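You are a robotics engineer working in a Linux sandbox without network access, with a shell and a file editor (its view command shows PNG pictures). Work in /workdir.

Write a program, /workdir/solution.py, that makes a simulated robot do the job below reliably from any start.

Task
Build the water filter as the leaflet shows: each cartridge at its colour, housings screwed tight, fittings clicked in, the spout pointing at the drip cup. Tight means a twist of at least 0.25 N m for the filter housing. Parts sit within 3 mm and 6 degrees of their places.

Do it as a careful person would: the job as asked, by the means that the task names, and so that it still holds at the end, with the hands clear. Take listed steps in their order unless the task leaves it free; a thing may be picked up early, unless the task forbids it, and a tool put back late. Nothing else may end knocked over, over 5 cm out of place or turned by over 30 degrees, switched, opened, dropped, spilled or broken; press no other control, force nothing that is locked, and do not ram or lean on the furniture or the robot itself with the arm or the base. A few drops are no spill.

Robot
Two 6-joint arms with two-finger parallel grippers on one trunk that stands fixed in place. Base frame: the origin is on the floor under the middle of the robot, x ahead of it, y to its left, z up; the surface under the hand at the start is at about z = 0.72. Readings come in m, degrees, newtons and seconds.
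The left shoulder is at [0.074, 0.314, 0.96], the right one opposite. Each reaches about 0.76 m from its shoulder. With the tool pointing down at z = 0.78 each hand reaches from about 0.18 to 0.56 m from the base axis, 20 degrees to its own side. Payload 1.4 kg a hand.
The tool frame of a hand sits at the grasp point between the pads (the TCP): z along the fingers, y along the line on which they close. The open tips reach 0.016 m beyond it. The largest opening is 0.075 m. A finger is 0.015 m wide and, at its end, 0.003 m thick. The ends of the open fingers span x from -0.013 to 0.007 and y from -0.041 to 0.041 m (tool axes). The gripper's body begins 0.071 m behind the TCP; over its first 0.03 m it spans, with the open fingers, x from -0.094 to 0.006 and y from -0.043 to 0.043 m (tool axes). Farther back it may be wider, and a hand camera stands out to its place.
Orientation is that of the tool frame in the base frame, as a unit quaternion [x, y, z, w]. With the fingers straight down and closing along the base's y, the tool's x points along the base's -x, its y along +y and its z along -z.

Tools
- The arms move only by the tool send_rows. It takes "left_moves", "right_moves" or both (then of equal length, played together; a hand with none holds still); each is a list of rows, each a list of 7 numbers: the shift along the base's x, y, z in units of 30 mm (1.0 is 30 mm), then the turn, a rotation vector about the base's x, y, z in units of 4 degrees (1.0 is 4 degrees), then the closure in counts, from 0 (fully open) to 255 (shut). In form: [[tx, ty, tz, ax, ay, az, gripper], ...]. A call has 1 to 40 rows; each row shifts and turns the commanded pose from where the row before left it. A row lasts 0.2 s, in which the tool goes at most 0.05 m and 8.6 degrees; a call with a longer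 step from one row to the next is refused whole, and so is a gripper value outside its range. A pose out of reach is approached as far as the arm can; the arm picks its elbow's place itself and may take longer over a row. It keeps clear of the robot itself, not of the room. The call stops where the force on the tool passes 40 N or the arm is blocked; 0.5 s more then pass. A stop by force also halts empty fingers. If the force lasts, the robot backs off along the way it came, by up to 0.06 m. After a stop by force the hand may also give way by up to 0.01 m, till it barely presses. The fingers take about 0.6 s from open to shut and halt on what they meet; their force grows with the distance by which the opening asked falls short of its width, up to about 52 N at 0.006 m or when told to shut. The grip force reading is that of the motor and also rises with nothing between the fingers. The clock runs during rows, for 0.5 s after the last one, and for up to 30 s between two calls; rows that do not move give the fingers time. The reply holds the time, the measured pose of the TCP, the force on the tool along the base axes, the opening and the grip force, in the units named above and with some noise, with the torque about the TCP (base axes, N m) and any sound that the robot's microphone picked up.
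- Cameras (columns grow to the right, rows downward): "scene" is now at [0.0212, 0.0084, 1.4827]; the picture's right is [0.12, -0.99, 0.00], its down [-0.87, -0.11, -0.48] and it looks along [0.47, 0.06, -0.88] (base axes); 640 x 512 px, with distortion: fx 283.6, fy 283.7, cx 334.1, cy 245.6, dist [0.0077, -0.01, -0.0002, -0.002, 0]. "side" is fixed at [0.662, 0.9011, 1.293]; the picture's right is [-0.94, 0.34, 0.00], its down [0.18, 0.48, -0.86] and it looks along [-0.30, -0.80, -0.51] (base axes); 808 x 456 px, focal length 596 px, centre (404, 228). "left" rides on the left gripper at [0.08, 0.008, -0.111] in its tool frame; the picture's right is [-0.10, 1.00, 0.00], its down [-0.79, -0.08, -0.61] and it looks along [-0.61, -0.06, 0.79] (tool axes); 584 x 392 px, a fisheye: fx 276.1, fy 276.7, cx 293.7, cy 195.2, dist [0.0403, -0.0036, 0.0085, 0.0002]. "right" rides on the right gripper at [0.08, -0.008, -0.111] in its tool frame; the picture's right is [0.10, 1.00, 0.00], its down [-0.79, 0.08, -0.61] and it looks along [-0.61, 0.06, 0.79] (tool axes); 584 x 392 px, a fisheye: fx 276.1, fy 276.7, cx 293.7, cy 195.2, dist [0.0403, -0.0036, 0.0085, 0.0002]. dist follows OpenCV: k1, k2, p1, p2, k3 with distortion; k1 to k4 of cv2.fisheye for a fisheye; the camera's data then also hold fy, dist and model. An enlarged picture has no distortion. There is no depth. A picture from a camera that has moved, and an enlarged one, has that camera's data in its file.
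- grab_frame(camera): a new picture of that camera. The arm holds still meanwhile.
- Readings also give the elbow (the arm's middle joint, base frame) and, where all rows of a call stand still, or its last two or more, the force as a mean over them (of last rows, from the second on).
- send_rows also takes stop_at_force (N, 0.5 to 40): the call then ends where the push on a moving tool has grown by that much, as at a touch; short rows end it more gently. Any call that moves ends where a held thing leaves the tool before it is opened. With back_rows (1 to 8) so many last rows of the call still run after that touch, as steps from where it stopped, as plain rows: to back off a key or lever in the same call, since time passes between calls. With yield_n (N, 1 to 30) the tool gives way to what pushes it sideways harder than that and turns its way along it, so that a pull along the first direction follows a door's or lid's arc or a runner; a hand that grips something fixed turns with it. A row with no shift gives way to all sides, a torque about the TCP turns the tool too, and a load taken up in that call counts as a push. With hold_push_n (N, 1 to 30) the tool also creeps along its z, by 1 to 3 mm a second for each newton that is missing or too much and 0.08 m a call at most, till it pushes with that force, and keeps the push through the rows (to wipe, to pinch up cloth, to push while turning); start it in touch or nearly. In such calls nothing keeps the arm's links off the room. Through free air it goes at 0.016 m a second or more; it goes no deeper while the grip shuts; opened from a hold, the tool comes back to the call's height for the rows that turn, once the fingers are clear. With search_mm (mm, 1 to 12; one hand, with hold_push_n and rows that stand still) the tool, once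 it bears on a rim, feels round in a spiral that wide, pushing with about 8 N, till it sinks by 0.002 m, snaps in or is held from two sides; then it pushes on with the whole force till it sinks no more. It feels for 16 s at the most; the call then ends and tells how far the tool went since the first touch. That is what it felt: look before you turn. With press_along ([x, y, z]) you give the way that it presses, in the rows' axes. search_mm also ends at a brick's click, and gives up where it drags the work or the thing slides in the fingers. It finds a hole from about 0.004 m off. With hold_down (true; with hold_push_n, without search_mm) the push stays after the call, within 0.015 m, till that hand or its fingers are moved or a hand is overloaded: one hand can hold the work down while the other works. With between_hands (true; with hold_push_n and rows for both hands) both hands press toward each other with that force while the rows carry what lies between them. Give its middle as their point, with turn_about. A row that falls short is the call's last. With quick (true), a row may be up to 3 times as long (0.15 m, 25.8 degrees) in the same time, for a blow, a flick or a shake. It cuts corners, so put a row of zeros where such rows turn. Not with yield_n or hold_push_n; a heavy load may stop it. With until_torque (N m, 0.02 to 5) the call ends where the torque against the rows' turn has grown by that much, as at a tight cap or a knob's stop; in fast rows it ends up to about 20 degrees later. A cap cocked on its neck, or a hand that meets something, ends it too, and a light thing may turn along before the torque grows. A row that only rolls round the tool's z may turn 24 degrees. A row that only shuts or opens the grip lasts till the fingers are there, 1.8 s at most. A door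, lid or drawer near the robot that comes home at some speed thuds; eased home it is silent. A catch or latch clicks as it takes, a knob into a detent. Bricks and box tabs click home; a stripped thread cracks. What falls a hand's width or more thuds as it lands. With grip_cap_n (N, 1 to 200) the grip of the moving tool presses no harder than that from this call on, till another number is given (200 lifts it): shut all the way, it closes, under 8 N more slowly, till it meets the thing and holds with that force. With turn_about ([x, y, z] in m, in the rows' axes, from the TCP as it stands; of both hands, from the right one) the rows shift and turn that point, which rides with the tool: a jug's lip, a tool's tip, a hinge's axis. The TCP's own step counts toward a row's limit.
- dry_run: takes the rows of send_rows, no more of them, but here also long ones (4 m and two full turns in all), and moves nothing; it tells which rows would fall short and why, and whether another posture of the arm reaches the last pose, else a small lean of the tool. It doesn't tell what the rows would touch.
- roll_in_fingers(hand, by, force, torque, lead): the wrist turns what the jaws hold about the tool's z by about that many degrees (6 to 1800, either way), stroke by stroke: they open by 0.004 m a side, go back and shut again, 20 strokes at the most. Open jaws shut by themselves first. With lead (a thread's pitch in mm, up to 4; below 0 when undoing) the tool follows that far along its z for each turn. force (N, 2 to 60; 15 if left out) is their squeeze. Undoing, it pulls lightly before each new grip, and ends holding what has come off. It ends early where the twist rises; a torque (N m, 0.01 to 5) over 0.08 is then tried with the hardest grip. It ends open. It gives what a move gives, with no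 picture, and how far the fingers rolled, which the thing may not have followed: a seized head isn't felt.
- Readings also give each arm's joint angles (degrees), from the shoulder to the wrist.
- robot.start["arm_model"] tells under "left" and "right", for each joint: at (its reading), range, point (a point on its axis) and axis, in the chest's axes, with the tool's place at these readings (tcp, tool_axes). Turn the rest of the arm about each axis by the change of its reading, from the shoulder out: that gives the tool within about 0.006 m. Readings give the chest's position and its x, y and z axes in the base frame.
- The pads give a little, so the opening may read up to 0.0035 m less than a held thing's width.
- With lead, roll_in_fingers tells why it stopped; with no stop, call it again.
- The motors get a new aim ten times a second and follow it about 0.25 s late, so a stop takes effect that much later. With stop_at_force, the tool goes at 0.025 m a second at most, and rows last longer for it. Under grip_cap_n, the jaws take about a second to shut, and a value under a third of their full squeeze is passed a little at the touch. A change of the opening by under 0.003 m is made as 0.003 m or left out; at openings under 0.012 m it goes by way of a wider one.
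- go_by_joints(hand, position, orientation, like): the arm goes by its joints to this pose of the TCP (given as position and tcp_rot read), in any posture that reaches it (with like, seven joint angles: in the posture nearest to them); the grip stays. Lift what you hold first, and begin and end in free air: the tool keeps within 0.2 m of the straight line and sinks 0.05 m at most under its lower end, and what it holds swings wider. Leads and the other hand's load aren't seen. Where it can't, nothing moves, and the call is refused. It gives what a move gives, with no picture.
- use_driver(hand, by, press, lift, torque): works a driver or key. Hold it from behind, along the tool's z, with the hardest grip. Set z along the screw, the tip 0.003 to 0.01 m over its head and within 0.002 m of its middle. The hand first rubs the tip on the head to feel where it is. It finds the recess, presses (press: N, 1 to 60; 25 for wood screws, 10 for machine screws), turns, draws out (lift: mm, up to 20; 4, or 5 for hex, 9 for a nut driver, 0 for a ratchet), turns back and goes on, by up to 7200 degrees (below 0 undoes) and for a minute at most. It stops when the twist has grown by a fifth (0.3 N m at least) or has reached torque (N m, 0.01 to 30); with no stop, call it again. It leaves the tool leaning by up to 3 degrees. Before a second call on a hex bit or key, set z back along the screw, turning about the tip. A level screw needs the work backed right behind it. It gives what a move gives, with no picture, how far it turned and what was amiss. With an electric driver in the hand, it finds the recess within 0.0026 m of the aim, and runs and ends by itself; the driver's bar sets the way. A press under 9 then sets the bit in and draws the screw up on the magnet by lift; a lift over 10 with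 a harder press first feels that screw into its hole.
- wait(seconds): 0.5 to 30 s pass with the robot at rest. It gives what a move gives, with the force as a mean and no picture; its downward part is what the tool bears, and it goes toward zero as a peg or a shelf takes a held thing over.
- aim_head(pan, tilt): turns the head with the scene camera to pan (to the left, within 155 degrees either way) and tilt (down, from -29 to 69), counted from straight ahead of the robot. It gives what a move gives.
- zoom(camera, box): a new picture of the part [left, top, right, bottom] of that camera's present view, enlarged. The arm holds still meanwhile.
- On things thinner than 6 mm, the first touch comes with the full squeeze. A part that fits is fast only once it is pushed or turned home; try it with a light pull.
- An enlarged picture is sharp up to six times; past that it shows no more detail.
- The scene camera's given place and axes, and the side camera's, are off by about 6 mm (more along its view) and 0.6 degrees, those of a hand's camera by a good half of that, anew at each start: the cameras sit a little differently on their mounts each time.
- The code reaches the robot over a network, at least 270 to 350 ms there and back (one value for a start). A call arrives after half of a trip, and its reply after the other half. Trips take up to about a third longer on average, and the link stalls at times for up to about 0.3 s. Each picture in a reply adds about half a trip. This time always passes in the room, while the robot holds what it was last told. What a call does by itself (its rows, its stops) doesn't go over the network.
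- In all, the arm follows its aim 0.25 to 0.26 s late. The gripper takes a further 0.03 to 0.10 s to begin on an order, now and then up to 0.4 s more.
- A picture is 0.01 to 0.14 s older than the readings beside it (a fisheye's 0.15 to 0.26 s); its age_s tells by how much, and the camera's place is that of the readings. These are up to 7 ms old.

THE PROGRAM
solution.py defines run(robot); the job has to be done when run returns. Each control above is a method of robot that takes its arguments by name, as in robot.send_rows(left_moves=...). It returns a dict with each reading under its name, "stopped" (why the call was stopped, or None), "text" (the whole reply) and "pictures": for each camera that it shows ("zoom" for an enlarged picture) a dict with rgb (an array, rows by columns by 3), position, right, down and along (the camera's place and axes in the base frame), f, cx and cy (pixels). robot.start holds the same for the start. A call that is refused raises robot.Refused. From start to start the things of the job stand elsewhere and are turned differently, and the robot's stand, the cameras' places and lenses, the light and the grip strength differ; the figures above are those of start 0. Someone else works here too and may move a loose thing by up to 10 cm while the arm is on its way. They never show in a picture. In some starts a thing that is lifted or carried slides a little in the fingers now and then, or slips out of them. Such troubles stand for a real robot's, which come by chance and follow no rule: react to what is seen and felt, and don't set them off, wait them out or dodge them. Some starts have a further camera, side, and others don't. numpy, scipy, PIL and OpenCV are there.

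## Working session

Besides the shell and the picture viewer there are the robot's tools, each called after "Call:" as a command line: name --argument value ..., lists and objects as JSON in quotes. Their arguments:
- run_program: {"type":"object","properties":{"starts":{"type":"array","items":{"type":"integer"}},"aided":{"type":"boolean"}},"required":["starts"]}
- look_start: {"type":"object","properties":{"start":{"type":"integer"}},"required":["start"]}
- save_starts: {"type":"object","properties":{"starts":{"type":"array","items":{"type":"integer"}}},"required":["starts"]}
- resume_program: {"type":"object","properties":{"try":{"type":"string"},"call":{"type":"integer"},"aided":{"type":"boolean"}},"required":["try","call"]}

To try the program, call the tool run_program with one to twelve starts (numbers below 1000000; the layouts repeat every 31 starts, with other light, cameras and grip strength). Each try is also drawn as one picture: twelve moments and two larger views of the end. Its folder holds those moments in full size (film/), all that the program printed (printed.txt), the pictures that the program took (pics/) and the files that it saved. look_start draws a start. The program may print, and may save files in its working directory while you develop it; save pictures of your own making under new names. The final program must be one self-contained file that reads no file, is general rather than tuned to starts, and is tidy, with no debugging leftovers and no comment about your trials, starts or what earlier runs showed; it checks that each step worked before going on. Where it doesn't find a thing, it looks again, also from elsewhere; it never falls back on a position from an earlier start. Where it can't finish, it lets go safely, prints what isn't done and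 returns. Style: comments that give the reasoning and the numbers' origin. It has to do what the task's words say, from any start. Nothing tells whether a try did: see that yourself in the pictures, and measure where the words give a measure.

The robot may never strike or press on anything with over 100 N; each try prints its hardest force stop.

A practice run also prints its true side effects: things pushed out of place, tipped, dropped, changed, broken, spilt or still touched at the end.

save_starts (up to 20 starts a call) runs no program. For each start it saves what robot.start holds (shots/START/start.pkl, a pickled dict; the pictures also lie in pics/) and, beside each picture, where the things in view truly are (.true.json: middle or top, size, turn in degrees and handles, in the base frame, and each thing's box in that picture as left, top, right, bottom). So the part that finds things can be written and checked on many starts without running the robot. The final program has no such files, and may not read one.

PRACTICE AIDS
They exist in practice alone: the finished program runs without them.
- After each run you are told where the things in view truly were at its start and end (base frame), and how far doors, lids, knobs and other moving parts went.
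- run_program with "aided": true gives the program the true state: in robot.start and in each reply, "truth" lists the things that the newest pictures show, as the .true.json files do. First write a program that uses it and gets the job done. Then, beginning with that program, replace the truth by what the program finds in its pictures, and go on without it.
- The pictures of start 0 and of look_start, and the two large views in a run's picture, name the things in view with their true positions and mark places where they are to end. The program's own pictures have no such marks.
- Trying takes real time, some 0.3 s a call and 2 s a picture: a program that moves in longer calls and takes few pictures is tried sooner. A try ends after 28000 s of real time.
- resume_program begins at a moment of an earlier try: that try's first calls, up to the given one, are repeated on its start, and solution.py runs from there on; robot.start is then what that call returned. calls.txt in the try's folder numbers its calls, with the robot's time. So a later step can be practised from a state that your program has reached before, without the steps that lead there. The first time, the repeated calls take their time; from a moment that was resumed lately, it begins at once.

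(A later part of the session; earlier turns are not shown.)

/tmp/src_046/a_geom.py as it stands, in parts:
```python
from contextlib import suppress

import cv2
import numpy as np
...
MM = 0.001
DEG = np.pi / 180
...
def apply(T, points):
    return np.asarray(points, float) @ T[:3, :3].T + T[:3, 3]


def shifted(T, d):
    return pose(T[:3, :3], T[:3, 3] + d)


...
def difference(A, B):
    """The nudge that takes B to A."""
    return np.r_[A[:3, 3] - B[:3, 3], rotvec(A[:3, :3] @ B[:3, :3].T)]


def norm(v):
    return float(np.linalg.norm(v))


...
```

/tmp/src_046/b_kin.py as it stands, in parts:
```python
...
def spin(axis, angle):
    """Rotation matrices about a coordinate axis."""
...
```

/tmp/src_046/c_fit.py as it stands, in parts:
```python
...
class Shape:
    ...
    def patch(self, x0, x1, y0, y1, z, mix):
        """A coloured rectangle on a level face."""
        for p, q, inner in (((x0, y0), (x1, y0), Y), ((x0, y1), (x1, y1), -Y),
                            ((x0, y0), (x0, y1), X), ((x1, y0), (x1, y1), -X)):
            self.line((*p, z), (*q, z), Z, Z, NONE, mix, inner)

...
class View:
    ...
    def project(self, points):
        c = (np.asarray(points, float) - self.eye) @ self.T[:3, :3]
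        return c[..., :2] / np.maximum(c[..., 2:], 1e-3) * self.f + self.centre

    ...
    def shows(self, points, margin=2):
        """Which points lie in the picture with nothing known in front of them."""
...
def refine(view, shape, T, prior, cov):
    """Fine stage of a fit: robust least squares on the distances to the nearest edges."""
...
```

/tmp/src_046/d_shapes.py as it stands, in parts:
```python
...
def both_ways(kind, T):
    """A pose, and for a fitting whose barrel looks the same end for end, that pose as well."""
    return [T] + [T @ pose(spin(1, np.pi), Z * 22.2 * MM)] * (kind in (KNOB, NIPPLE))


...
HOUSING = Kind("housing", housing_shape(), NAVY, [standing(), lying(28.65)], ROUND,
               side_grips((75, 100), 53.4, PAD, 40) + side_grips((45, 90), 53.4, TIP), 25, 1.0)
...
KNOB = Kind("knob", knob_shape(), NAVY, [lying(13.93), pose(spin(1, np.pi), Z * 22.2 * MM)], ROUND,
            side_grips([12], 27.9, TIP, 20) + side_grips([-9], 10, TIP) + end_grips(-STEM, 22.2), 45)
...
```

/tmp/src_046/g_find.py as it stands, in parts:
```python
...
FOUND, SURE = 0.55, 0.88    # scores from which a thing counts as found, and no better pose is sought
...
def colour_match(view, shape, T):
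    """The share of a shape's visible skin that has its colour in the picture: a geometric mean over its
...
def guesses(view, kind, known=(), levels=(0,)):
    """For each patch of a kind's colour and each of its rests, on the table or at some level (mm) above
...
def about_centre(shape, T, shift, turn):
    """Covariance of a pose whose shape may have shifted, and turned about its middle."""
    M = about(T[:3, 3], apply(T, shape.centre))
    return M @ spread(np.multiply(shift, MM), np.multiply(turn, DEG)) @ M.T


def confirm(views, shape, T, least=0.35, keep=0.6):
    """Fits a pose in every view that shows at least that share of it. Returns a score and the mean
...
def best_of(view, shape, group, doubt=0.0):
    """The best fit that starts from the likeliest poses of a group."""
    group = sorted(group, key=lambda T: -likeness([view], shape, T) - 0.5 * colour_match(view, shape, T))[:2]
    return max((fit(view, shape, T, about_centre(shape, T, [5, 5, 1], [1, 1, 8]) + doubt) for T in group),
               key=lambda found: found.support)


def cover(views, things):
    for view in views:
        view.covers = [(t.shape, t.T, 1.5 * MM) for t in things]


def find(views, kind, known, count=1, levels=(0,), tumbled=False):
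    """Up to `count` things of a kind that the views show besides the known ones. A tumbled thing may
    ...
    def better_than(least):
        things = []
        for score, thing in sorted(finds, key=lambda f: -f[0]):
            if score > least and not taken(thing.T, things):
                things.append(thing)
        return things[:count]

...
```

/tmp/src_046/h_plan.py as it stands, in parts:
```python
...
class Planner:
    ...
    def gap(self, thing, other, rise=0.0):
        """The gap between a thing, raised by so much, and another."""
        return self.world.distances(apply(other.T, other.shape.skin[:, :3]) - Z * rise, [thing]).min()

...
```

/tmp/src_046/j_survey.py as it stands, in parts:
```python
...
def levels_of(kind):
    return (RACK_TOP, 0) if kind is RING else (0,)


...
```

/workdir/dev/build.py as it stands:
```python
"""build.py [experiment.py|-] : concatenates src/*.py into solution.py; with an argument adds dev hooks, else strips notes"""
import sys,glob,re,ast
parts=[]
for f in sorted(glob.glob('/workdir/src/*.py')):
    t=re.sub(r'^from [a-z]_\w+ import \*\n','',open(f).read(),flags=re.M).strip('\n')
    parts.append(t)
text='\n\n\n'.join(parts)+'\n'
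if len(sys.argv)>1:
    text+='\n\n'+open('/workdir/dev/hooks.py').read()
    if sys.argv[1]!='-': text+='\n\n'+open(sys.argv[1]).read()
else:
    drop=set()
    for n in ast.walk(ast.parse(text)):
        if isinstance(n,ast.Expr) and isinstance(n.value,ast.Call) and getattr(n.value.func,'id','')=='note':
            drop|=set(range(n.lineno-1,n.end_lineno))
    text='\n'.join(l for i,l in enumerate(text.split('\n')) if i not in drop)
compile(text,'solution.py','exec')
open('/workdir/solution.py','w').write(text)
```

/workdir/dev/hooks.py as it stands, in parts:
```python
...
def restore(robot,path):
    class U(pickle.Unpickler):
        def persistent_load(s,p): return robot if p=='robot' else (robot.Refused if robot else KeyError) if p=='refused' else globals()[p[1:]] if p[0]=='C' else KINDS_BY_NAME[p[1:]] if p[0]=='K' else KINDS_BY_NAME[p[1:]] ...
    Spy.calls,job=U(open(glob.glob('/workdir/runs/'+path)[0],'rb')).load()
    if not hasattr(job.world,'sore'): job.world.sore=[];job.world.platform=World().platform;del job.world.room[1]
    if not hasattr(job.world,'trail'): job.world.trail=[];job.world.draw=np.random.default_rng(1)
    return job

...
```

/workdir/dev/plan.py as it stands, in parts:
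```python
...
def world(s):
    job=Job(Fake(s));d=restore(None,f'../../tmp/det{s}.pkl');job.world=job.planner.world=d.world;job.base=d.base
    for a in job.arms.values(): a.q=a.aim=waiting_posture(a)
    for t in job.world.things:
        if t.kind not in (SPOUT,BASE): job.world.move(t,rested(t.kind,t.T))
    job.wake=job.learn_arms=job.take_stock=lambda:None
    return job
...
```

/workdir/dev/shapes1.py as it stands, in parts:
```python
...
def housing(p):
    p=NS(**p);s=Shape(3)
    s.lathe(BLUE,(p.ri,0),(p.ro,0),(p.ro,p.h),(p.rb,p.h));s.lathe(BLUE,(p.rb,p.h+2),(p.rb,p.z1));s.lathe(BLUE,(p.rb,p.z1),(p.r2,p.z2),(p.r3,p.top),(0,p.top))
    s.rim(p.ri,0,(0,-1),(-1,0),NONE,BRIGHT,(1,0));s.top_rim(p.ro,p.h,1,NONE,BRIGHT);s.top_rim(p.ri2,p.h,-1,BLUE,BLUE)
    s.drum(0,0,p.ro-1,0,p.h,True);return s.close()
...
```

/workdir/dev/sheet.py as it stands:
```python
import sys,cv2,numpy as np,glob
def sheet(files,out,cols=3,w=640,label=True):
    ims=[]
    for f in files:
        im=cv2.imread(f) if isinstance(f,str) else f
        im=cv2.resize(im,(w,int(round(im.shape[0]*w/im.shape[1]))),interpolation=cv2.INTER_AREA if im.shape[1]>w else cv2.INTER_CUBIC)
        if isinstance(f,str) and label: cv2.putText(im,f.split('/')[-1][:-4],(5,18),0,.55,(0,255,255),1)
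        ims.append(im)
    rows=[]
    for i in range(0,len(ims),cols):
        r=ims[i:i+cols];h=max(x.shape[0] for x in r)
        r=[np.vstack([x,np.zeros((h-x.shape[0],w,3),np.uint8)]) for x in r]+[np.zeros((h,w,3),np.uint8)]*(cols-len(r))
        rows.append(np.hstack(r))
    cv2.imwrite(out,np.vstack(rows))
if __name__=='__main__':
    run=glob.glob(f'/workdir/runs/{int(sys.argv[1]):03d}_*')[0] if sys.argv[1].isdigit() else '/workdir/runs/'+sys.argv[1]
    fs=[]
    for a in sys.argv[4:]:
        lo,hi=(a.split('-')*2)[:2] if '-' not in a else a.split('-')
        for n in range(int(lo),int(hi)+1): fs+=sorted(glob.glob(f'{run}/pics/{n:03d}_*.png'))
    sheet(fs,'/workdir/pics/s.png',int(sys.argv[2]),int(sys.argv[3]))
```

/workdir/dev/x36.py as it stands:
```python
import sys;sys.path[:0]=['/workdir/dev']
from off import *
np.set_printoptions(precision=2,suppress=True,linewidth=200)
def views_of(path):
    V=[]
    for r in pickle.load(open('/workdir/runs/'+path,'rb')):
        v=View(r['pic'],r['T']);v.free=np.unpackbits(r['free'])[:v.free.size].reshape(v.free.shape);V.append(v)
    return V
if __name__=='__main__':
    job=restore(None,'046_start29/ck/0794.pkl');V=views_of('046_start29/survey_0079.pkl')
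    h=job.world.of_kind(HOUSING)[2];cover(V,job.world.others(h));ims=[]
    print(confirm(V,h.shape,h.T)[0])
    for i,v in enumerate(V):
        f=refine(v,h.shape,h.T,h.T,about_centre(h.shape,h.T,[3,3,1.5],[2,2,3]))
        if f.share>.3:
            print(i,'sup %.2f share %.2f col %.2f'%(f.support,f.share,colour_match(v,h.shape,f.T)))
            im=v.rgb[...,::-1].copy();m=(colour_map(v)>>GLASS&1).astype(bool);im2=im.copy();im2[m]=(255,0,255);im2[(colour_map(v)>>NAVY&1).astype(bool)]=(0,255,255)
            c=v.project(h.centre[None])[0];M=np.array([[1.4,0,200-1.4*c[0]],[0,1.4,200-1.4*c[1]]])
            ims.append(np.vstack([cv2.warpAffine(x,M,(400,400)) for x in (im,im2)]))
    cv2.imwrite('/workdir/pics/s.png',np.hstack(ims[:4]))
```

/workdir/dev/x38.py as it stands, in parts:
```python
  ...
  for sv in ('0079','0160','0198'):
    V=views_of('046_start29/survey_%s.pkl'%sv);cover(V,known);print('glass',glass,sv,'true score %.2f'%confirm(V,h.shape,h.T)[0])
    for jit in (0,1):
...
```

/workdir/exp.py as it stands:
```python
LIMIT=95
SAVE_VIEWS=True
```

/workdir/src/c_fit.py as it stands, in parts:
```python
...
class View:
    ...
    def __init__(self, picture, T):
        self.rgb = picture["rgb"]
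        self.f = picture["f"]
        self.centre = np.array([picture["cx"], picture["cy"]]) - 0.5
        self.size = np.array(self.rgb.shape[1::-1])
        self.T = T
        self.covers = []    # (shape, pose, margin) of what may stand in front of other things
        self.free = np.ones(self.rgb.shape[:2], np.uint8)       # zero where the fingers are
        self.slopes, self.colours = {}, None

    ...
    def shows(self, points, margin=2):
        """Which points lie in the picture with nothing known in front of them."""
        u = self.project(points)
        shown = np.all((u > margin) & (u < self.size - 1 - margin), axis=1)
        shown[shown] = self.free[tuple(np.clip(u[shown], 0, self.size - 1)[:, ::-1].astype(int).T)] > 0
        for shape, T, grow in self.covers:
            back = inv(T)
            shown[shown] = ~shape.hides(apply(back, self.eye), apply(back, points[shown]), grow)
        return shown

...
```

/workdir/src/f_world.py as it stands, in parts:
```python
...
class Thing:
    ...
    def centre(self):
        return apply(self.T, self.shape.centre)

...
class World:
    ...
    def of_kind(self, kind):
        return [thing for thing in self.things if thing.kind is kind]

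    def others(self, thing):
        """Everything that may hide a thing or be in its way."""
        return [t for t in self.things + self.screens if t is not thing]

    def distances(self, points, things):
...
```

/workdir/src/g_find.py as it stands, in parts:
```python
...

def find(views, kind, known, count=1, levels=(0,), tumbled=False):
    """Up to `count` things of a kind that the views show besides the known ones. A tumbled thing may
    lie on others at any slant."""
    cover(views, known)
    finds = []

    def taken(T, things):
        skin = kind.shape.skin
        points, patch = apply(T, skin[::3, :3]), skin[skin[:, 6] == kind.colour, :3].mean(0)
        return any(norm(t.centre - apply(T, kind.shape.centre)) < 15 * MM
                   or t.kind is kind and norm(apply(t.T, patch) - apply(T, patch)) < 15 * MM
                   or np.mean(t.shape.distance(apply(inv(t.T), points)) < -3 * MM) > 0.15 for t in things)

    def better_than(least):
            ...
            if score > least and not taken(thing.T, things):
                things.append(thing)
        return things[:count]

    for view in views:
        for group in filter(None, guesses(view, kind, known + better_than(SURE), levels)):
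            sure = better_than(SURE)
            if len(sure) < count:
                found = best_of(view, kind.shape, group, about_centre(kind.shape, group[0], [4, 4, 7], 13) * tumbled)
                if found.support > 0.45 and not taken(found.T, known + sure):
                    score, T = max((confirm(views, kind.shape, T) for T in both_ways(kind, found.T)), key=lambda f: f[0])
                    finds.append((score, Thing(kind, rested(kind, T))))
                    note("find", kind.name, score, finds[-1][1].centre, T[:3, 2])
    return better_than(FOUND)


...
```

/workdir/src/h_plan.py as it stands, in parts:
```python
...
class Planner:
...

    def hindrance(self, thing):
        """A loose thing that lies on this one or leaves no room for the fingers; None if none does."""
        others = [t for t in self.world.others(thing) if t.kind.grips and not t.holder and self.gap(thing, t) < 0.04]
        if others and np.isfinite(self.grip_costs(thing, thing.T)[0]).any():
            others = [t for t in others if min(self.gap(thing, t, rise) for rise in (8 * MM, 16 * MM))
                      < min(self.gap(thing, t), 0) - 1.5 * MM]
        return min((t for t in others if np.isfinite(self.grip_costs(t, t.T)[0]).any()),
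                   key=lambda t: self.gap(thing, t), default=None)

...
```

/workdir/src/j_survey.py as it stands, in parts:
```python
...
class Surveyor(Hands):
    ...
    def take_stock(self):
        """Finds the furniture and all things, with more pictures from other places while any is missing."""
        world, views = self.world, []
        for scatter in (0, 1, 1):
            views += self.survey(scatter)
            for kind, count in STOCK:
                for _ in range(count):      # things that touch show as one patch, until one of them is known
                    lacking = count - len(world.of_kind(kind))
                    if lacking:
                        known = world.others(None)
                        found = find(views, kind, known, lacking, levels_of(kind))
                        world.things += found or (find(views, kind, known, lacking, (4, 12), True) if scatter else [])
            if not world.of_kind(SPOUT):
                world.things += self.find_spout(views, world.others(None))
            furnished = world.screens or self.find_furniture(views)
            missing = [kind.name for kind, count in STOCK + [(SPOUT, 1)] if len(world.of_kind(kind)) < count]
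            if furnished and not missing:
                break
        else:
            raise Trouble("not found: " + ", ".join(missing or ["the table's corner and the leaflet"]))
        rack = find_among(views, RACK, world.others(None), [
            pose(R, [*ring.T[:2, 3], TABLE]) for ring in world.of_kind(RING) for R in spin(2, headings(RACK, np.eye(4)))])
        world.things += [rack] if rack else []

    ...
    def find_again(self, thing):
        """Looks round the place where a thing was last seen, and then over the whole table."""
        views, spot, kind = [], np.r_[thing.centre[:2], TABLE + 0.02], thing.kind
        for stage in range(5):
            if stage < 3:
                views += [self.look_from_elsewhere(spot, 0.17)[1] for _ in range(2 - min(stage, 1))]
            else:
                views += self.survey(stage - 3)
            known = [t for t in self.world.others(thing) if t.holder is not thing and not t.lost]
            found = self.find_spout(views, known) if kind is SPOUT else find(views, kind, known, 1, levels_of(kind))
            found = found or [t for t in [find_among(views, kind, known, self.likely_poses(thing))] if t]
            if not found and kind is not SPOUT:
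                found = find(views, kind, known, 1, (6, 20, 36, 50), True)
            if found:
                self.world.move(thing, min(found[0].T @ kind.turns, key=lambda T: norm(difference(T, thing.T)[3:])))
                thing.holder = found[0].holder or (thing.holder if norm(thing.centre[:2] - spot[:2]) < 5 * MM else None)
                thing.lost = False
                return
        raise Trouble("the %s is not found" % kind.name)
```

```bash
cd /workdir && ls runs/046_start29/ck runs/046_start29/*.pkl | tr '\n' ' '; grep -n "find knob\|find spacer" runs/046_start29/notes.txt | head -14 | cut -c1-140; grep -n "def disc" -A14 src/d_shapes.py; grep -n "def knob" -A22 src/d_shapes.py; grep -n "^KNOB\|^DISC\|^NIPPLE" -A3 src/d_shapes.py
```

```text
runs/046_start29/fits.pkl runs/046_start29/moves.pkl runs/046_start29/survey_0079.pkl runs/046_start29/survey_0114.pkl runs/046_start29/survey_0160.pkl runs/046_start29/survey_0198.pkl runs/046_start29/survey_0236.pkl runs/046_start29/survey_0274.pkl runs/046_start29/survey_0312.pkl runs/046_start29/survey_0350.pkl runs/046_start29/survey_0388.pkl runs/046_start29/survey_0423.pkl runs/046_start29/survey_0458.pkl runs/046_start29/survey_0496.pkl runs/046_start29/survey_0531.pkl runs/046_start29/survey_0569.pkl runs/046_start29/survey_0607.pkl runs/046_start29/survey_0642.pkl runs/046_start29/survey_0680.pkl runs/046_start29/survey_0718.pkl runs/046_start29/survey_0756.pkl runs/046_start29/survey_0794.pkl runs/046_start29/survey_1073.pkl runs/046_start29/survey_1105.pkl runs/046_start29/survey_1672.pkl runs/046_start29/survey_1740.pkl  runs/046_start29/ck: 0000.pkl 0006.pkl 0041.pkl 0794.pkl 0829.pkl 0856.pkl 0882.pkl 0907.pkl 0929.pkl 0961.pkl 0984.pkl 1007.pkl 1130.pkl 1242.pkl 1295.pkl 1328.pkl 1394.pkl 1450.pkl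 1502.pkl 1526.pkl 1556.pkl 1621.pkl 1750.pkl 90:#79 117s find spacer disc 0.99 [ 0.54 -0.18  0.72] [ 0.03 -0.    1.  ]
91:#79 117s find spacer disc 0.99 [ 0.59 -0.4   0.72] [ 0.04 -0.03  1.  ]
92:#79 117s find spacer disc 0.46 [ 0.36 -0.42  0.72] [ 0.03 -0.02  1.  ]
93:#79 117s find spacer disc 0.46 [ 0.36 -0.42  0.72] [ 0.03 -0.02  1.  ]
94:#79 117s find spacer disc 0.47 [ 0.36 -0.42  0.72] [ 0.03 -0.02  1.  ]
95:#79 117s find spacer disc 0.47 [ 0.36 -0.42  0.72] [ 0.03 -0.02  1.  ]
96:#79 117s find spacer disc 0.46 [ 0.36 -0.42  0.72] [ 0.03 -0.02  1.  ]
97:#79 117s find spacer disc 0.46 [ 0.36 -0.42  0.72] [ 0.03 -0.02  1.  ]
98:#79 117s find spacer disc 0.47 [ 0.36 -0.42  0.72] [ 0.03 -0.02  1.  ]
99:#79 117s find spacer disc 0.47 [ 0.36 -0.42  0.72] [ 0.03 -0.02  1.  ]
100:#79 117s find spacer disc 0.46 [ 0.36 -0.42  0.72] [ 0.03 -0.02  1.  ]
101:#79 117s find spacer disc 0.46 [ 0.36 -0.42  0.72] [ 0.03 -0.02  1.  ]
102:#79 117s find spacer disc 0.47 [ 0.36 -0.42  0.72] [ 0.03 -0.02  1.  ]
103:#79 117s find spacer disc 0.47 [ 0.36 -0.42  0.72] [ 0.03 -0.02  1.  ]
67:def disc_shape():
68-    s = Shape(2, 9)
69-    s.lathe(GREEN, (0, 0), (21.95, 0), (22.75, .8), (22.75, 9), (21.95, 9.8), (0, 9.8))
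70-    s.top_rim(5.6, 9.3, -1, BRIGHT, BRIGHT)
71-    s.drum(22.75, 0, 9.3, LEAF, bore=5.6)
72-    return s.close()
73-
74-
75-def housing_shape():
76-    s = Shape(3, 14)
77-    s.lathe(BLUE, (24.8, 0), (28.65, 0), (28.65, 22.7), (26.7, 22.7))
78-    s.lathe(BLUE, (26.7, 24), (26.7, 110), (26.2, 119), (23.2, 125), (17, 129), (0, 130))
79-    s.rim(24.8, 0, (0, -1), (-1, 0), NONE, BRIGHT, (1, 0))
80-    s.top_rim(28.65, 22.7, 1, NONE, ANY)
81-    s.drum(26.7, 22, 116, GLASS)
126:def knob_shape():
127-    s = Shape(1.5, 7)
128-    stem(s, 5, STEM)
129-    s.lathe(BLUE, (5, 0), (13.93, 0), (13.93, 18.9), (11.6, 22.2), (0, 22.2))
130-    s.drum(13.93, 0, 18.9, NAVY)
131-    s.drum(11.6, 18.9, 22.2, NAVY)
132-    return s.close()
133-
134-
135-def nipple_shape():
136-    s = Shape(1.5, 6)
137-    stem(s, 5, STEM)
138-    s.lathe(YELLOW, (5, 0), (9.7, 0), (9.7, 22), (5.65, 25), (5.65, 30), (6.7, 31), (4.7, 37.8), (0, 37.8))
139-    s.drum(9.7, 0, 22, BRASS)
140-    s.drum(5.3, 22, 37.6, BRASS)
141-    return s.close()
142-
143-
144-def spout_shape():
145-    """The outlet lies along x."""
146-    s = Shape(2)
147-    stem(s, 6.15, SPOUT_STEM)
148-    bend = [(28.4 - 28.4 * np.cos(a), 0, 85 + 28.4 * np.sin(a)) for a in np.linspace(0, np.pi, 13)]
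291:DISC = Kind("spacer disc", disc_shape(), LEAF, [standing()], ROUND, low_grips(0, 0, 2, 45.5), 20)
292-HOUSING = Kind("housing", housing_shape(), NAVY, [standing(), lying(28.65)], ROUND,
293-               side_grips((75, 100), 53.4, PAD, 40) + side_grips((45, 90), 53.4, TIP), 25, 1.0)
294-CUP = Kind("drip cup", cup_shape(), BLACK, [standing()], 2,
--
299:KNOB = Kind("knob", knob_shape(), NAVY, [lying(13.93), pose(spin(1, np.pi), Z * 22.2 * MM)], ROUND,
300-            side_grips([12], 27.9, TIP, 20) + side_grips([-9], 10, TIP) + end_grips(-STEM, 22.2), 45)
301:NIPPLE = Kind("inlet nipple", nipple_shape(), BRASS, [lying(10)], ROUND,
302-              side_grips([15], 20, TIP, 20) + side_grips([-9], 10, TIP) + side_grips([33], 13, TIP)
303-              + end_grips(-STEM, 38), 45)
304-# Taken from the side of its outlet, the spout hides its own stem from the camera: a last resort.
```

```bash
cd /workdir && cat > dev/x42.py <<'E'
import sys;sys.path[:0]=['/workdir/dev']
from off import *
import off
from x36 import views_of
np.set_printoptions(precision=3,suppress=True,linewidth=200)
job=restore(None,'046_start29/ck/0794.pkl');w=job.world;k=w.of_kind(KNOB)[0];known=w.others(k)
print(k.centre,k.T[:3,2],[(t.kind.name,t.centre) for t in known if norm(t.centre-k.centre)<.06])
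pts=apply(k.T,k.shape.skin[:,:3]);d=w.distances(pts,known);print(d.min(),[(x,np.mean(d<-x*MM)) for x in (1,2,3,4)])
for sv in ('0079','0114','0160'):
    V=views_of('046_start29/survey_%s.pkl'%sv)
    for lv,tu in (((0,),False),((4,12),True),((5,10),True)):
        L=[];off.note=lambda *a:L.append(a);f=off.find(V,KNOB,known,1,lv,tu);L.sort(key=lambda a:-a[2])
        print(sv,lv,[(round(a[2],2),a[3],a[4]) for a in L[:2]],[ (w.distances(apply(t.T,t.shape.skin[:,:3]),known).min()) for t in f])
V=views_of('046_start29/survey_0079.pkl');ims=[]
for v in V:
    v.covers=[]
    if v.shows(k.centre[None],40)[0]:
        c=v.project(k.centre[None])[0];M=np.array([[3,0,150-3*c[0]],[0,3,150-3*c[1]]]);ims.append(cv2.warpAffine(v.rgb[...,::-1].copy(),M,(300,300)))
cv2.imwrite('pics/s.png',np.hstack(ims[:5]))
E
python3 dev/x42.py
```

```text
[ 0.347 -0.415  0.734] [-0.313 -0.95   0.   ] [('spacer disc', array([ 0.358, -0.421,  0.725]))]
-0.004525774795314685 [(1, np.float64(0.14423076923076922)), (2, np.float64(0.08653846153846154)), (3, np.float64(0.057692307692307696)), (4, np.float64(0.019230769230769232))]
0079 (0,) [(np.float64(0.86), array([ 0.347, -0.416,  0.734]), array([-0.316, -0.948, -0.02 ])), (np.float64(0.86), array([ 0.347, -0.415,  0.734]), array([-0.314, -0.949, -0.026]))] [np.float64(-0.0045380441626706736)]
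0079 (4, 12) [(np.float64(0.82), array([ 0.346, -0.413,  0.746]), array([-0.315, -0.949, -0.026])), (np.float64(0.82), array([ 0.346, -0.413,  0.746]), array([-0.317, -0.948, -0.021]))] [np.float64(0.0027005859055413157)]
0079 (5, 10) [(np.float64(0.82), array([ 0.346, -0.414,  0.746]), array([-0.316, -0.948, -0.022])), (np.float64(0.82), array([ 0.346, -0.413,  0.746]), array([-0.315, -0.949, -0.025]))] [np.float64(0.002701452006225598)]
0114 (0,) [(np.float64(0.79), array([ 0.347, -0.414,  0.734]), array([-0.313, -0.949, -0.033]))] [np.float64(-0.004551639851822276)]
0114 (4, 12) [(np.float64(0.8), array([ 0.346, -0.413,  0.746]), array([-0.316, -0.948, -0.043])), (np.float64(0.79), array([ 0.346, -0.413,  0.746]), array([-0.319, -0.947, -0.035]))] [np.float64(0.0027002723504591947)]
0114 (5, 10) [(np.float64(0.8), array([ 0.346, -0.413,  0.746]), array([-0.316, -0.948, -0.044])), (np.float64(0.8), array([ 0.345, -0.412,  0.746]), array([-0.323, -0.946, -0.034]))] [np.float64(0.0027000329478063818)]
0160 (0,) [(np.float64(0.84), array([ 0.347, -0.416,  0.734]), array([-0.322, -0.947, -0.017])), (np.float64(0.84), array([ 0.347, -0.415,  0.74 ]), array([-0.321, -0.947, -0.021]))] [np.float64(-0.004537801387434093)]
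0160 (4, 12) [(np.float64(0.82), array([ 0.346, -0.414,  0.746]), array([-0.317, -0.948, -0.025])), (np.float64(0.81), array([ 0.346, -0.413,  0.746]), array([-0.321, -0.947, -0.022]))] [np.float64(0.0027001870609922613)]
0160 (5, 10) [(np.float64(0.83), array([ 0.346, -0.415,  0.746]), array([-0.325, -0.946, -0.012])), (np.float64(0.82), array([ 0.346, -0.414,  0.746]), array([-0.317, -0.948, -0.026]))] [np.float64(0.002700002157315336)]
```

View /workdir/pics/s.png

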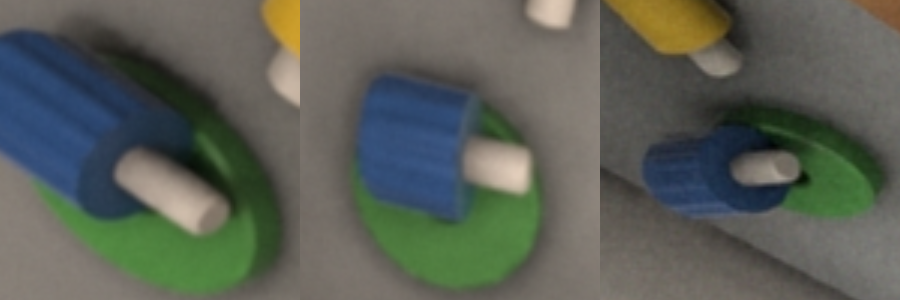

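```bash
cd /workdir && ./e <<'E'
sub('h','''            others = [t for t in others if min(self.gap(thing, t, rise) for rise in (8 * MM, 16 * MM))
                      < min(self.gap(thing, t), 0) - 1.5 * MM]
''','''            others = [t for t in others if self.lies_on(t, thing)]
''')
sub('h','''    def hindrance(self, thing):''','''    def lies_on(self, other, thing):
        """Whether raising a thing would run it into another, or deeper if they are seen to overlap."""
        now, raised = self.gap(thing, other), min(self.gap(thing, other, rise) for rise in (8 * MM, 16 * MM))
        return raised < min(now, 0) - 1.5 * MM or raised < -4 * MM and other.centre[2] > thing.centre[2] + 4 * MM

    def hindrance(self, thing):''')
sub('c','''        self.free = np.ones(self.rgb.shape[:2], np.uint8)''','''        self.through_glass = True
        self.free = np.ones(self.rgb.shape[:2], np.uint8)''')
sub('c','''apply(back, points[shown]), grow)''','''apply(back, points[shown]), grow,
                                        not self.through_glass)''')
sub('g','''def find(views, kind, known, count=1, levels=(0,), tumbled=False):
    """Up to `count` things of a kind that the views show besides the known ones. A tumbled thing may
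    lie on others at any slant."""
    cover(views, known)
    finds = []
''','''def find(views, kind, known, count=1, levels=(0,), tumbled=False, veiled=False):
    """Up to `count` things of a kind that the views show besides the known ones. A tumbled thing may
    lie on others at any slant. A veiled one lies behind a clear housing, so its patch is off centre
    and it is judged by the edges that show beside the housing."""
    cover(views, known)
    finds, judges = [], [copy(view) for view in views]
    for view in judges:
        view.through_glass = not veiled
    offsets = [0 * X, *(spin(2, np.arange(6 * veiled) * np.pi / 3) @ X * 16 * MM)]
''')
sub('g','''                found = best_of(view, kind.shape, group, about_centre(kind.shape, group[0], [4, 4, 7], 13) * tumbled)
''','''                doubt = about_centre(kind.shape, group[0], [4, 4, 7], 13) * tumbled
                found = best_of(view, kind.shape, [shifted(T, offset) for T in group for offset in offsets], doubt)
''')
sub('g','''                    score, T = max((confirm(views, kind.shape, T) for T in both_ways(kind, found.T)), key=lambda f: f[0])
''','''                    score, T = max((confirm(judges, kind.shape, T) for T in both_ways(kind, found.T)),
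                                   key=lambda f: f[0])
''')
sub('a','''from contextlib import suppress
''','''from contextlib import suppress
from copy import copy
''')
sub('j','''                        found = find(views, kind, known, lacking, levels_of(kind))
                        world.things += found or (find(views, kind, known, lacking, (4, 12), True) if scatter else [])
''','''                        found = find(views, kind, known, lacking, levels_of(kind))
                        if scatter and not found:
                            found = (find(views, kind, known, lacking, (4, 12), tumbled=True)
                                     or find(views, kind, known, lacking, levels_of(kind), veiled=True))
                        world.things += found
''')
sub('j','''                found = find(views, kind, known, 1, (6, 20, 36, 50), True)
''','''                found = (find(views, kind, known, 1, (6, 20, 36, 50), tumbled=True)
                         or stage > 1 and find(views, kind, known, 1, levels_of(kind), veiled=True))
''')
E
head -12 src/a_geom.py; python3 dev/build.py exp.py
cat > dev/x43.py <<'E'
import sys;sys.path[:0]=['/workdir/dev']
from off import *
import off,time
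from x36 import views_of
job=restore(None,'046_start29/ck/0794.pkl');h=job.world.of_kind(HOUSING)[2];known=job.world.others(h)
print([job.planner.hindrance(t) and (t.kind.name,job.planner.hindrance(t).kind.name) for t in job.world.things if t.kind.grips])
for svs in (('0079','0114'),('0160','0198'),('0236','0274'),('0312','0350'),('0388','0423')):
    V=sum((views_of('046_start29/survey_%s.pkl'%sv) for sv in svs),[])
    L=[];off.note=lambda *a:L.append(a);t0=time.time()
    f=off.find(V,HOUSING,known,1,veiled=True)
    L.sort(key=lambda a:-a[2]);print(svs,'%.0fs'%(time.time()-t0),[(round(float(a[2]),2),round(norm(a[3]-h.centre)/MM),round(float(a[4]@h.T[:3,2]),2)) for a in L[:5]],flush=True)
E
python3 dev/x43.py
```

```text
from contextlib import suppress
from copy import copy

import cv2
import numpy as np
from scipy.spatial.transform import Rotation

MM = 0.001
DEG = np.pi / 180
X, Y, Z = np.eye(3)
inv = np.linalg.inv

[None, None, None, None, None, None, None, None, None, None, None, None, None, None, None, ('spacer disc', 'knob'), None]
('0079', '0114') 14s [(0.33, 106, -1.0), (0.24, 75, -0.96)]
('0160', '0198') 9s [(0.08, 52, -0.02)]
('0236', '0274') 10s [(0.27, 106, -1.0), (0.03, 53, -0.03), (0.01, 55, 0.54), (0.0, 56, 0.6)]
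('0312', '0350') 20s [(0.84, 0, 1.0), (0.84, 1, 1.0), (0.37, 105, -1.0), (0.36, 105, -1.0), (0.36, 105, -1.0)]
('0388', '0423') 9s [(0.79, 0, 1.0), (0.03, 59, -0.06)]
```

```bash
cd /workdir && cat > dev/x44.py <<'E'
import sys;sys.path[:0]=['/workdir/dev']
from off import *
import off,time
from x36 import views_of
job=restore(None,'046_start29/ck/0794.pkl');h=job.world.of_kind(HOUSING)[2];known=job.world.others(h)
offsets = [0 * X, *(spin(2, np.arange(6) * np.pi / 3) @ X * 16 * MM)]
ims=[]
for sv in ('0079','0160','0236'):
    V=views_of('046_start29/survey_%s.pkl'%sv);cover(V,known)
    for i,v in enumerate(V):
        ft=refine(v,h.shape,h.T,h.T,about_centre(h.shape,h.T,[3,3,1.5],[2,2,3]))
        if ft.share<.3: continue
        out=[]
        for g in filter(None,guesses(v,HOUSING,known)):
            if abs(g[0][2,2])>.5: continue
            G=[shifted(T,o) for T in g for o in offsets];d=min(norm(difference(T,h.T)[:3])/MM+np.arccos(np.clip(T[:3,2]@h.T[:3,2],-1,1))/DEG for T in G)
            if d<60:
                f=best_of(v,h.shape,G);out.append('near %.0f -> sup %.2f off %.0f'%(d,f.support,norm(apply(f.T,h.shape.centre)-h.centre)/MM))
        print(sv,i,'true sup %.2f share %.2f col %.2f'%(ft.support,ft.share,colour_match(v,h.shape,ft.T)),out)
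        c=v.project(h.centre[None])[0];M=np.array([[1.2,0,150-1.2*c[0]],[0,1.2,150-1.2*c[1]]]);ims.append(cv2.warpAffine(v.rgb[...,::-1].copy(),M,(300,300)))
ims=ims[:12];ims+=[0*ims[0]]*(-len(ims)%4);cv2.imwrite('pics/s.png',np.vstack([np.hstack(ims[i:i+4]) for i in range(0,len(ims),4)]))
E
python3 dev/x44.py
```

```text
0079 1 true sup 0.50 share 0.57 col 0.59 []
0079 13 true sup 0.58 share 0.89 col 0.73 ['near 60 -> sup 0.23 off 75']
0079 15 true sup 0.61 share 0.87 col 0.66 ['near 46 -> sup 0.31 off 93']
0079 18 true sup 0.38 share 0.47 col 0.28 []
0079 19 true sup 0.58 share 0.76 col 0.45 []
0079 20 true sup 0.20 share 0.30 col 0.15 []
0079 21 true sup 0.55 share 0.97 col 0.37 []
0079 23 true sup 0.62 share 0.92 col 0.50 []
0160 1 true sup 0.53 share 0.57 col 0.62 []
0160 13 true sup 0.64 share 0.89 col 0.68 ['near 59 -> sup 0.26 off 89']
0160 15 true sup 0.59 share 0.88 col 0.67 ['near 38 -> sup 0.32 off 100']
0160 18 true sup 0.40 share 0.51 col 0.36 []
0160 19 true sup 0.64 share 0.73 col 0.43 []
0160 20 true sup 0.18 share 0.30 col 0.15 []
0160 21 true sup 0.58 share 0.98 col 0.38 []
0160 23 true sup 0.67 share 0.92 col 0.49 []
0236 1 true sup 0.46 share 0.44 col 0.67 []
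0236 13 true sup 0.62 share 0.88 col 0.59 ['near 49 -> sup 0.25 off 92']
0236 15 true sup 0.54 share 0.78 col 0.54 ['near 58 -> sup 0.34 off 92']
0236 16 true sup 0.65 share 0.35 col 0.58 ['near 10 -> sup 0.78 off 56']
0236 17 true sup 0.98 share 0.44 col 0.64 ['near 10 -> sup 0.97 off 108']
0236 18 true sup 0.45 share 0.65 col 0.19 []
0236 19 true sup 0.76 share 0.65 col 0.19 []
0236 21 true sup 0.68 share 0.97 col 0.34 []
0236 23 true sup 0.60 share 0.97 col 0.37 []
```

View /workdir/pics/s.png

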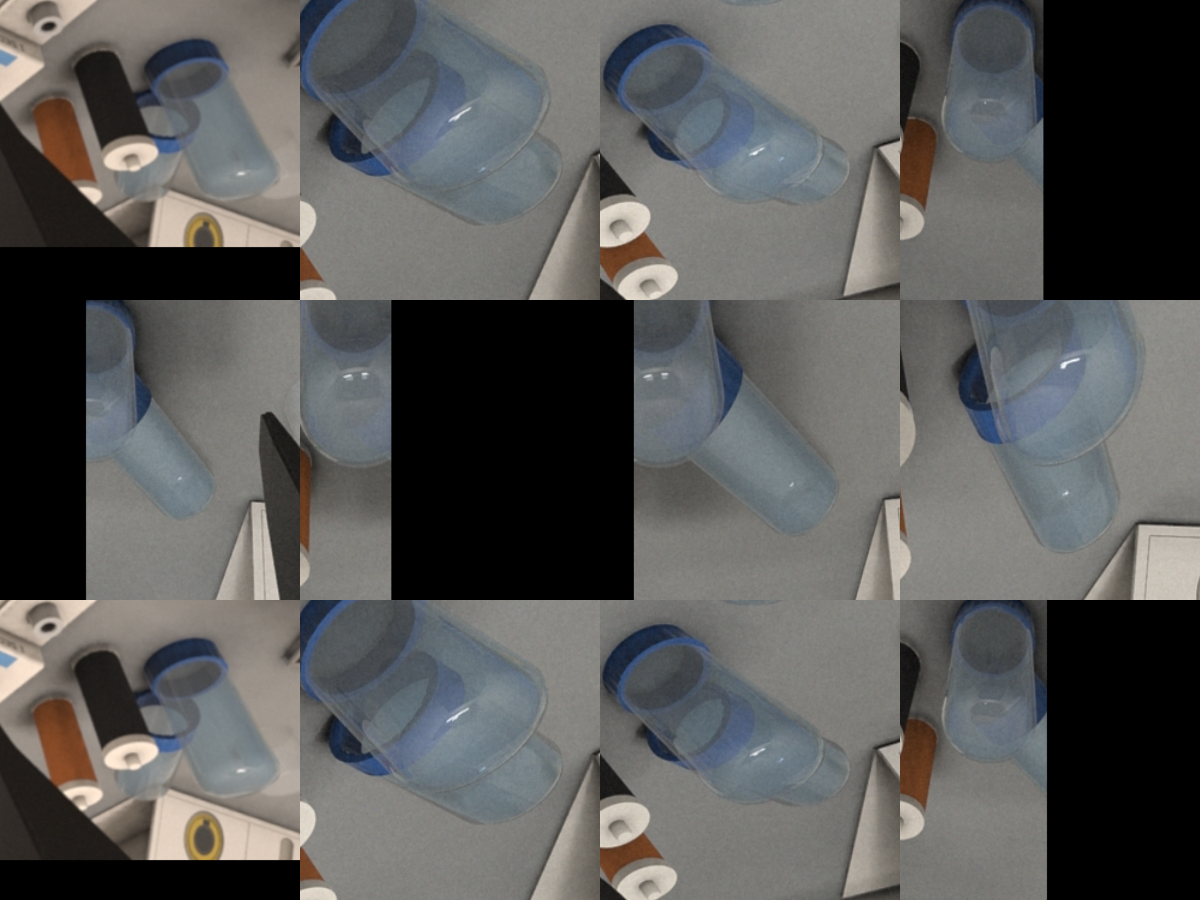

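```bash
cd /workdir && ./e <<'E'
sub('g','''def guesses(view, kind, known=(), levels=(0,)):
    """For each patch of a kind's colour and each of its rests, on the table or at some level (mm) above
    it, the poses that would explain the patch."""''','''def guesses(view, kind, known=(), levels=(0,), least=0.3):
    """For each patch of a kind's colour and each of its rests, on the table or at some level (mm) above
    it, the poses that would explain the patch, if at least that share of it shows."""''')
sub('g','if 0.3 * area < patch','if least * area < patch')
sub('g','''guesses(view, kind, known + better_than(SURE), levels)):''','''guesses(view, kind, known + better_than(SURE), levels, 0.05 if veiled else 0.3)):''')
E
python3 dev/build.py exp.py; python3 dev/x43.py
```

```text
[None, None, None, None, None, None, None, None, None, None, None, None, None, None, None, ('spacer disc', 'knob'), None]
('0079', '0114') 38s [(0.77, 1, 1.0), (0.76, 1, 1.0), (0.33, 106, -1.0), (0.31, 104, -1.0), (0.29, 107, -1.0)]
('0160', '0198') 42s [(0.82, 1, 1.0), (0.4, 98, -0.94), (0.37, 101, -0.93), (0.36, 107, -0.99), (0.36, 107, -0.99)]
('0236', '0274') 41s [(0.83, 0, 1.0), (0.81, 0, 1.0), (0.34, 101, -0.94), (0.32, 108, -1.0), (0.27, 106, -1.0)]
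('0312', '0350') 46s [(0.85, 0, 1.0), (0.84, 0, 1.0), (0.84, 1, 1.0), (0.84, 1, 1.0), (0.37, 105, -1.0)]
('0388', '0423') 43s [(0.8, 1, 1.0), (0.79, 0, 1.0), (0.79, 1, 1.0), (0.78, 0, 1.0), (0.35, 104, -1.0)]
```

```bash
cd /workdir && awk '/CHECKPOINT install spout/{p=1} p' runs/046_start71/notes.txt | grep -v "land\|base sup" | cut -c1-150 | head -90; sed -n 144,160p src/d_shapes.py; grep -n "^SPOUT = " -B2 -A4 src/d_shapes.py; grep -n "def stem" -A8 src/d_shapes.py
```

```text
#780 1897s CHECKPOINT install spout 45 cpu 130
#780 1897s stops spout 12 5.26 13 -9999
#780 1897s target True [ 0.5  -0.01  0.77] 36 19
#780 1897s PLAN spout 3.76 right 259 0
#784 1909s block sup 0.93 n 180 sh 0.93 [-0.71  0.44  0.55 -0.34 -0.01 -0.05]
#784 1909s loose sup 0.78 n 149 sh 0.89 [-0.04  0.09 -0.35  0.36  0.23 -0.08] 1.0 []
#786 1917s down [-0.49 -0.25 -1.12]
#787 1919s grip 8.5 51.4 [-0.28 -0.36 -1.07  0.1   0.13  0.35]
#789 1922s held sup 0.78 n 128 sh 0.74 [  8.56 -25.55   1.45  -7.06  -5.07   1.1 ]
#789 1922s TROUBLE advance it is not seen in the fingers
#790 1922s held sup 0.72 n 153 sh 0.80 [  0.74   2.67 -16.38   8.28  -1.8   -2.68]
#792 1930s held sup 0.85 n 129 sh 0.72 [ 1.04  0.71 -0.92  0.41 -0.45  0.45]
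#793 1930s block sup 0.91 n 180 sh 0.92 [ 1.87  1.15 -0.02  0.6  -0.15 -0.06]
#796 1938s held sup 0.90 n 132 sh 0.75 [ 0.58  0.39 -0.78  0.27 -0.45  0.1 ]
#797 1938s block sup 0.94 n 180 sh 0.92 [ 0.58  0.62 -0.16 -0.   -0.01  0.13]
#798 1944s at [-1.11  1.18 15.73] [ 0.44 -0.33] [-0.2 -0.3  2.5]
#799 1951s at [-1.63  1.97 15.62] [ 0.67 -0.51] [-1.2 -0.1  2.7]
#800 1958s at [-2.24  2.36 15.53] [ 1.08 -0.95] [-1.5  1.1  3.2]
#801 1965s at [-2.29  2.14 15.55] [ 1.38 -1.25] [ 1.9 -1.3  2.9]
#803 1968s held sup 0.88 n 133 sh 0.76 [ 0.15  0.17 -0.49  0.07 -0.14  0.07]
#804 1968s block sup 0.93 n 179 sh 0.92 [ 0.73 -0.32  0.23  0.01 -0.01 -0.03]
#806 1972s held sup 0.90 n 130 sh 0.76 [ 0.1   0.09 -0.18  0.05 -0.12  0.02]
#807 1972s block sup 0.95 n 182 sh 0.93 [ 0.17  0.66  0.21 -0.02  0.01  0.08]
#808 1979s at [-1.28  2.22 14.59] [ 0.2  -0.29] [-0.4  0.2  2.3]
#809 1986s at [-1.36  2.42 14.31] [ 0.78 -0.7 ] [-2.1  0.9  2.4]
#810 1993s at [-2.3   2.25 14.53] [ 0.89 -1.35] [-0.6 -0.1  1.4]
#811 2000s at [-0.43  1.48 14.55] [ 1.04 -1.38] [-1.2  0.1  2.8]
#812 2006s at [ 0.41 -0.22 14.51] [ 0.97 -1.63] [-1.3  1.8  1.8]
#813 2013s at [ 0.28 -0.3  14.6 ] [ 0.87 -1.25] [ 0.4 -0.9  2. ]
#815 2016s held sup 0.90 n 132 sh 0.76 [ 0.03  0.05 -0.22 -0.05 -0.    0.06]
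#816 2016s block sup 0.93 n 181 sh 0.93 [ 0.58 -0.05 -0.49  0.01  0.02 -0.02]
#819 2023s held sup 0.85 n 133 sh 0.76 [-0.04  0.02 -0.13 -0.05  0.03  0.03]
#820 2023s block sup 0.94 n 180 sh 0.92 [-0.15 -0.6   0.43  0.   -0.   -0.07]
#821 2030s at [-0.99  2.82 13.99] [ 0.29 -0.3 ] [-3.4  0.1  4.5]
#822 2037s at [-2.63  2.26 14.26] [ 0.7  -0.85] [-1.1 -1.1  2.4]
#823 2044s at [-2.43  2.24 14.36] [ 1.05 -1.52] [ 0.9 -0.8  2.1]
#824 2051s at [-0.48  1.6  14.36] [ 1.  -1.3] [ 1.5 -0.1  3.1]
#825 2054s TROUBLE advance it does not go in
#826 2054s held sup 0.94 n 119 sh 0.71 [-2.62 -3.32  4.97  1.24 -0.93  2.1 ]
#829 2061s held sup 0.93 n 121 sh 0.70 [ 2.57 -0.54 -3.43  0.18  1.41  0.24]
#830 2061s block sup 0.96 n 163 sh 0.65 [-0.07 -0.83  0.26 -0.27  0.17 -0.1 ]
#832 2065s held sup 0.95 n 121 sh 0.71 [-0.08  0.06  0.    0.03  0.06 -0.05]
#833 2065s block sup 0.95 n 165 sh 0.65 [ 0.03  0.76  0.16  0.02 -0.05  0.11]
#834 2071s at [-4.62 -0.43 15.22] [ 0.93 -0.06] [-6.1  0.2  3.2]
#835 2078s at [-6.35 -0.82 15.59] [1.83 0.  ] [-0.9 -0.4  1.5]
#837 2081s held sup 0.93 n 121 sh 0.71 [-0.07 -0.03  0.02 -0.03  0.05 -0.01]
#838 2081s block sup 0.96 n 162 sh 0.64 [ 1.25 -1.37  0.05  0.    0.01 -0.16]
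#840 2086s held sup 0.99 n 123 sh 0.71 [-0.1   0.09 -0.05  0.06  0.08  0.02]
#841 2086s block sup 0.96 n 165 sh 0.65 [ 0.02  0.63 -0.19  0.04  0.02  0.03]
#842 2092s at [-5.34 -1.62 15.55] [0.93 0.11] [ 1.  -0.3  4.3]
#843 2099s at [-6.43 -0.97 15.48] [2.07 0.38] [-1.7 -0.2  3. ]
#845 2102s held sup 0.95 n 123 sh 0.70 [-0.28  0.03  0.04  0.01  0.23 -0.  ]
#846 2102s block sup 0.95 n 165 sh 0.65 [ 1.18 -0.49  0.06 -0.08 -0.05 -0.03]
#848 2106s held sup 0.91 n 123 sh 0.71 [ 0.15 -0.04 -0.01 -0.01 -0.16 -0.01]
#849 2106s block sup 0.95 n 162 sh 0.64 [-0.1  -0.31  0.05  0.06  0.04 -0.01]
#850 2113s at [-1.7  -0.74  7.55] [0.28 0.03] [-0.5 -0.9 -1.2]
#851 2113s held sup 0.98 n 103 sh 0.59 [ 0.11  0.02 -0.27  0.05  0.15 -0.01]
#851 2113s at [-1.8  -0.78  7.28] [0.13 0.06] [-0.5 -0.9 -1.2]
#854 2122s stops spout 12 5.17 13 -9999
#854 2122s target True [ 0.5  -0.01  0.77] 13 19
#854 2122s PLAN spout 3.67 right 259 0
#857 2124s block sup 0.86 n 170 sh 0.67 [-0.28  0.43 -0.36  0.02  0.   -0.01]
#857 2124s loose sup 0.79 n 157 sh 0.88 [-0.39 -0.17 -0.42 -0.56 -1.03 -2.73] 1.0 []
#859 2132s down [ 0.87 -0.63 -0.46]
#860 2134s grip 8.5 51.0 [ 0.9  -0.72 -0.47  0.01 -0.28  0.17]
#862 2138s held sup 0.63 n 117 sh 0.58 [-14.69   2.48   8.13   2.73  11.92   2.23]
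#865 2144s held sup 0.77 n 120 sh 0.62 [ 0.53  4.79 -1.14  3.82 -0.65 -0.65]
#870 2155s held sup 0.75 n 117 sh 0.63 [ 0.52  3.82  1.28  2.11 -0.42 -0.04]
#872 2161s at [-6.41  7.21 12.9 ] [ 1.46 -1.46] [ 0.   0.2 -0.7]
#873 2168s at [-6.77  2.26 14.1 ] [ 1.99 -1.59] [-6.3 -1.8 -1.7]
#875 2171s held sup 0.73 n 116 sh 0.62 [-0.03  3.    1.32  1.43 -0.04 -0.01]
#882 2185s held sup 0.71 n 119 sh 0.64 [-0.12 -0.86  0.61 -0.59 -0.01 -0.01]
#884 2192s at [-6.17  5.63 23.67] [ 1.48 -1.81] [-6.2 -3.3  0.4]
#885 2199s at [-2.71  3.04 23.85] [ 1.56 -2.06] [2.5 0.5 4.1]
#887 2202s held sup 0.71 n 124 sh 0.66 [-0.49 -0.14  0.47  0.17  0.24 -0.53]
#890 2206s held sup 0.74 n 125 sh 0.67 [ 0.44 -0.55  0.13 -0.15 -0.27 -0.05]
#892 2212s at [-6.11  6.41 24.7 ] [ 1.43 -1.63] [6.  2.7 4.3]
#893 2219s at [-4.36  5.55 24.5 ] [ 2.19 -2.31] [7.4 1.2 4.6]
#894 2222s TROUBLE advance it does not go in
#895 2222s held sup 0.61 n 126 sh 0.66 [ -0.84  -9.17  -4.88 -11.23   0.97  -1.22]
#899 2233s held sup 0.60 n 124 sh 0.63 [ 4.33 -0.39  1.54 -0.08 -2.11  0.3 ]
#900 2233s block sup 0.93 n 124 sh 0.60 [-0.86 -0.07  0.07 -0.18  0.07 -0.05]
#904 2244s held sup 0.60 n 124 sh 0.64 [-1.4   1.35 -0.71  0.83  0.87 -0.01]
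#905 2244s block sup 0.87 n 137 sh 0.66 [-0.2  -0.8   0.06 -0.1  -0.25 -0.11]
#906 2250s at [-10.63  -4.55  19.17] [2.06 0.86] [-0.7  0.   3.8]
#908 2253s held sup 0.64 n 125 sh 0.65 [13.55 -8.87  2.77 -5.14 -7.    0.66]
#909 2253s block sup 0.88 n 130 sh 0.63 [ 3.26 -1.07  0.13  0.03 -0.03  0.13]
#911 2258s held sup 0.68 n 127 sh 0.66 [-1.1   0.91 -0.43  0.46  0.59 -0.03]
#912 2258s block sup 0.90 n 137 sh 0.66 [-0.21  0.43  0.   -0.02  0.05  0.06]
#913 2265s at [-10.38  -4.73  20.31] [2.23 0.67] [-0.4  0.1  4.6]
def spout_shape():
    """The outlet lies along x."""
    s = Shape(2)
    stem(s, 6.15, SPOUT_STEM)
    bend = [(28.4 - 28.4 * np.cos(a), 0, 85 + 28.4 * np.sin(a)) for a in np.linspace(0, np.pi, 13)]
    path = [(0, 0, 28)] + bend + [(56.8, 0, 70)]
    for p, q in zip(path, path[1:]):
        s.flank(p, q, 4.7, 4.7, ANY)
    s.rim(9.7, 22.6, (0.7, 0.7), (1, 0), ANY, ANY, (-1, 0))
    s.flank((0, 0, 1), (0, 0, 21), 9.7, 9.7, ANY)
    s.rim(9.7, 0, (0, -1), (1, 0), ANY, NONE, (-1, 1))
    s.drum(9.7, 0, 22.6, METAL)
    s.drum(4.7, 22.6, 88, METAL)
    s.drum(4.7, 70, 88, METAL, at=(56.8, 0))
    for p in bend[1::2]:
        s.box(np.subtract(p, 3.5), np.add(p, 3.5), METAL)
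    s.clarity = 0.85
303-              + end_grips(-STEM, 38), 45)
304-# Taken from the side of its outlet, the spout hides its own stem from the camera: a last resort.
305:SPOUT = Kind("spout", spout_shape(), None, [], 1,
306-             [Grip((0, 0, z), 9.8, lean, bearing, PAD, cost + abs(np.sin(bearing * DEG)) / 2 + 1.5 * (bearing == 180))
307-              for z, cost in ((50, 0), (75, 0.1), (92, 0.6)) for lean in range(-20, 71, 10)
308-              for bearing in (*range(-120, 121, 30), 180)], 50)
309-FITTINGS = (KNOB, NIPPLE, SPOUT)
120:def stem(s, r, length):
121-    """The stem of a fitting; its shoulder is the fitting's origin."""
122-    s.lathe(ANY, (0, -length), (r - 1, -length), (r, 1 - length), (r, -0.5))
123-    s.drum(r - 0.3, 0.3 - length, 0, METAL)
124-
125-
126-def knob_shape():
127-    s = Shape(1.5, 7)
128-    stem(s, 5, STEM)
```

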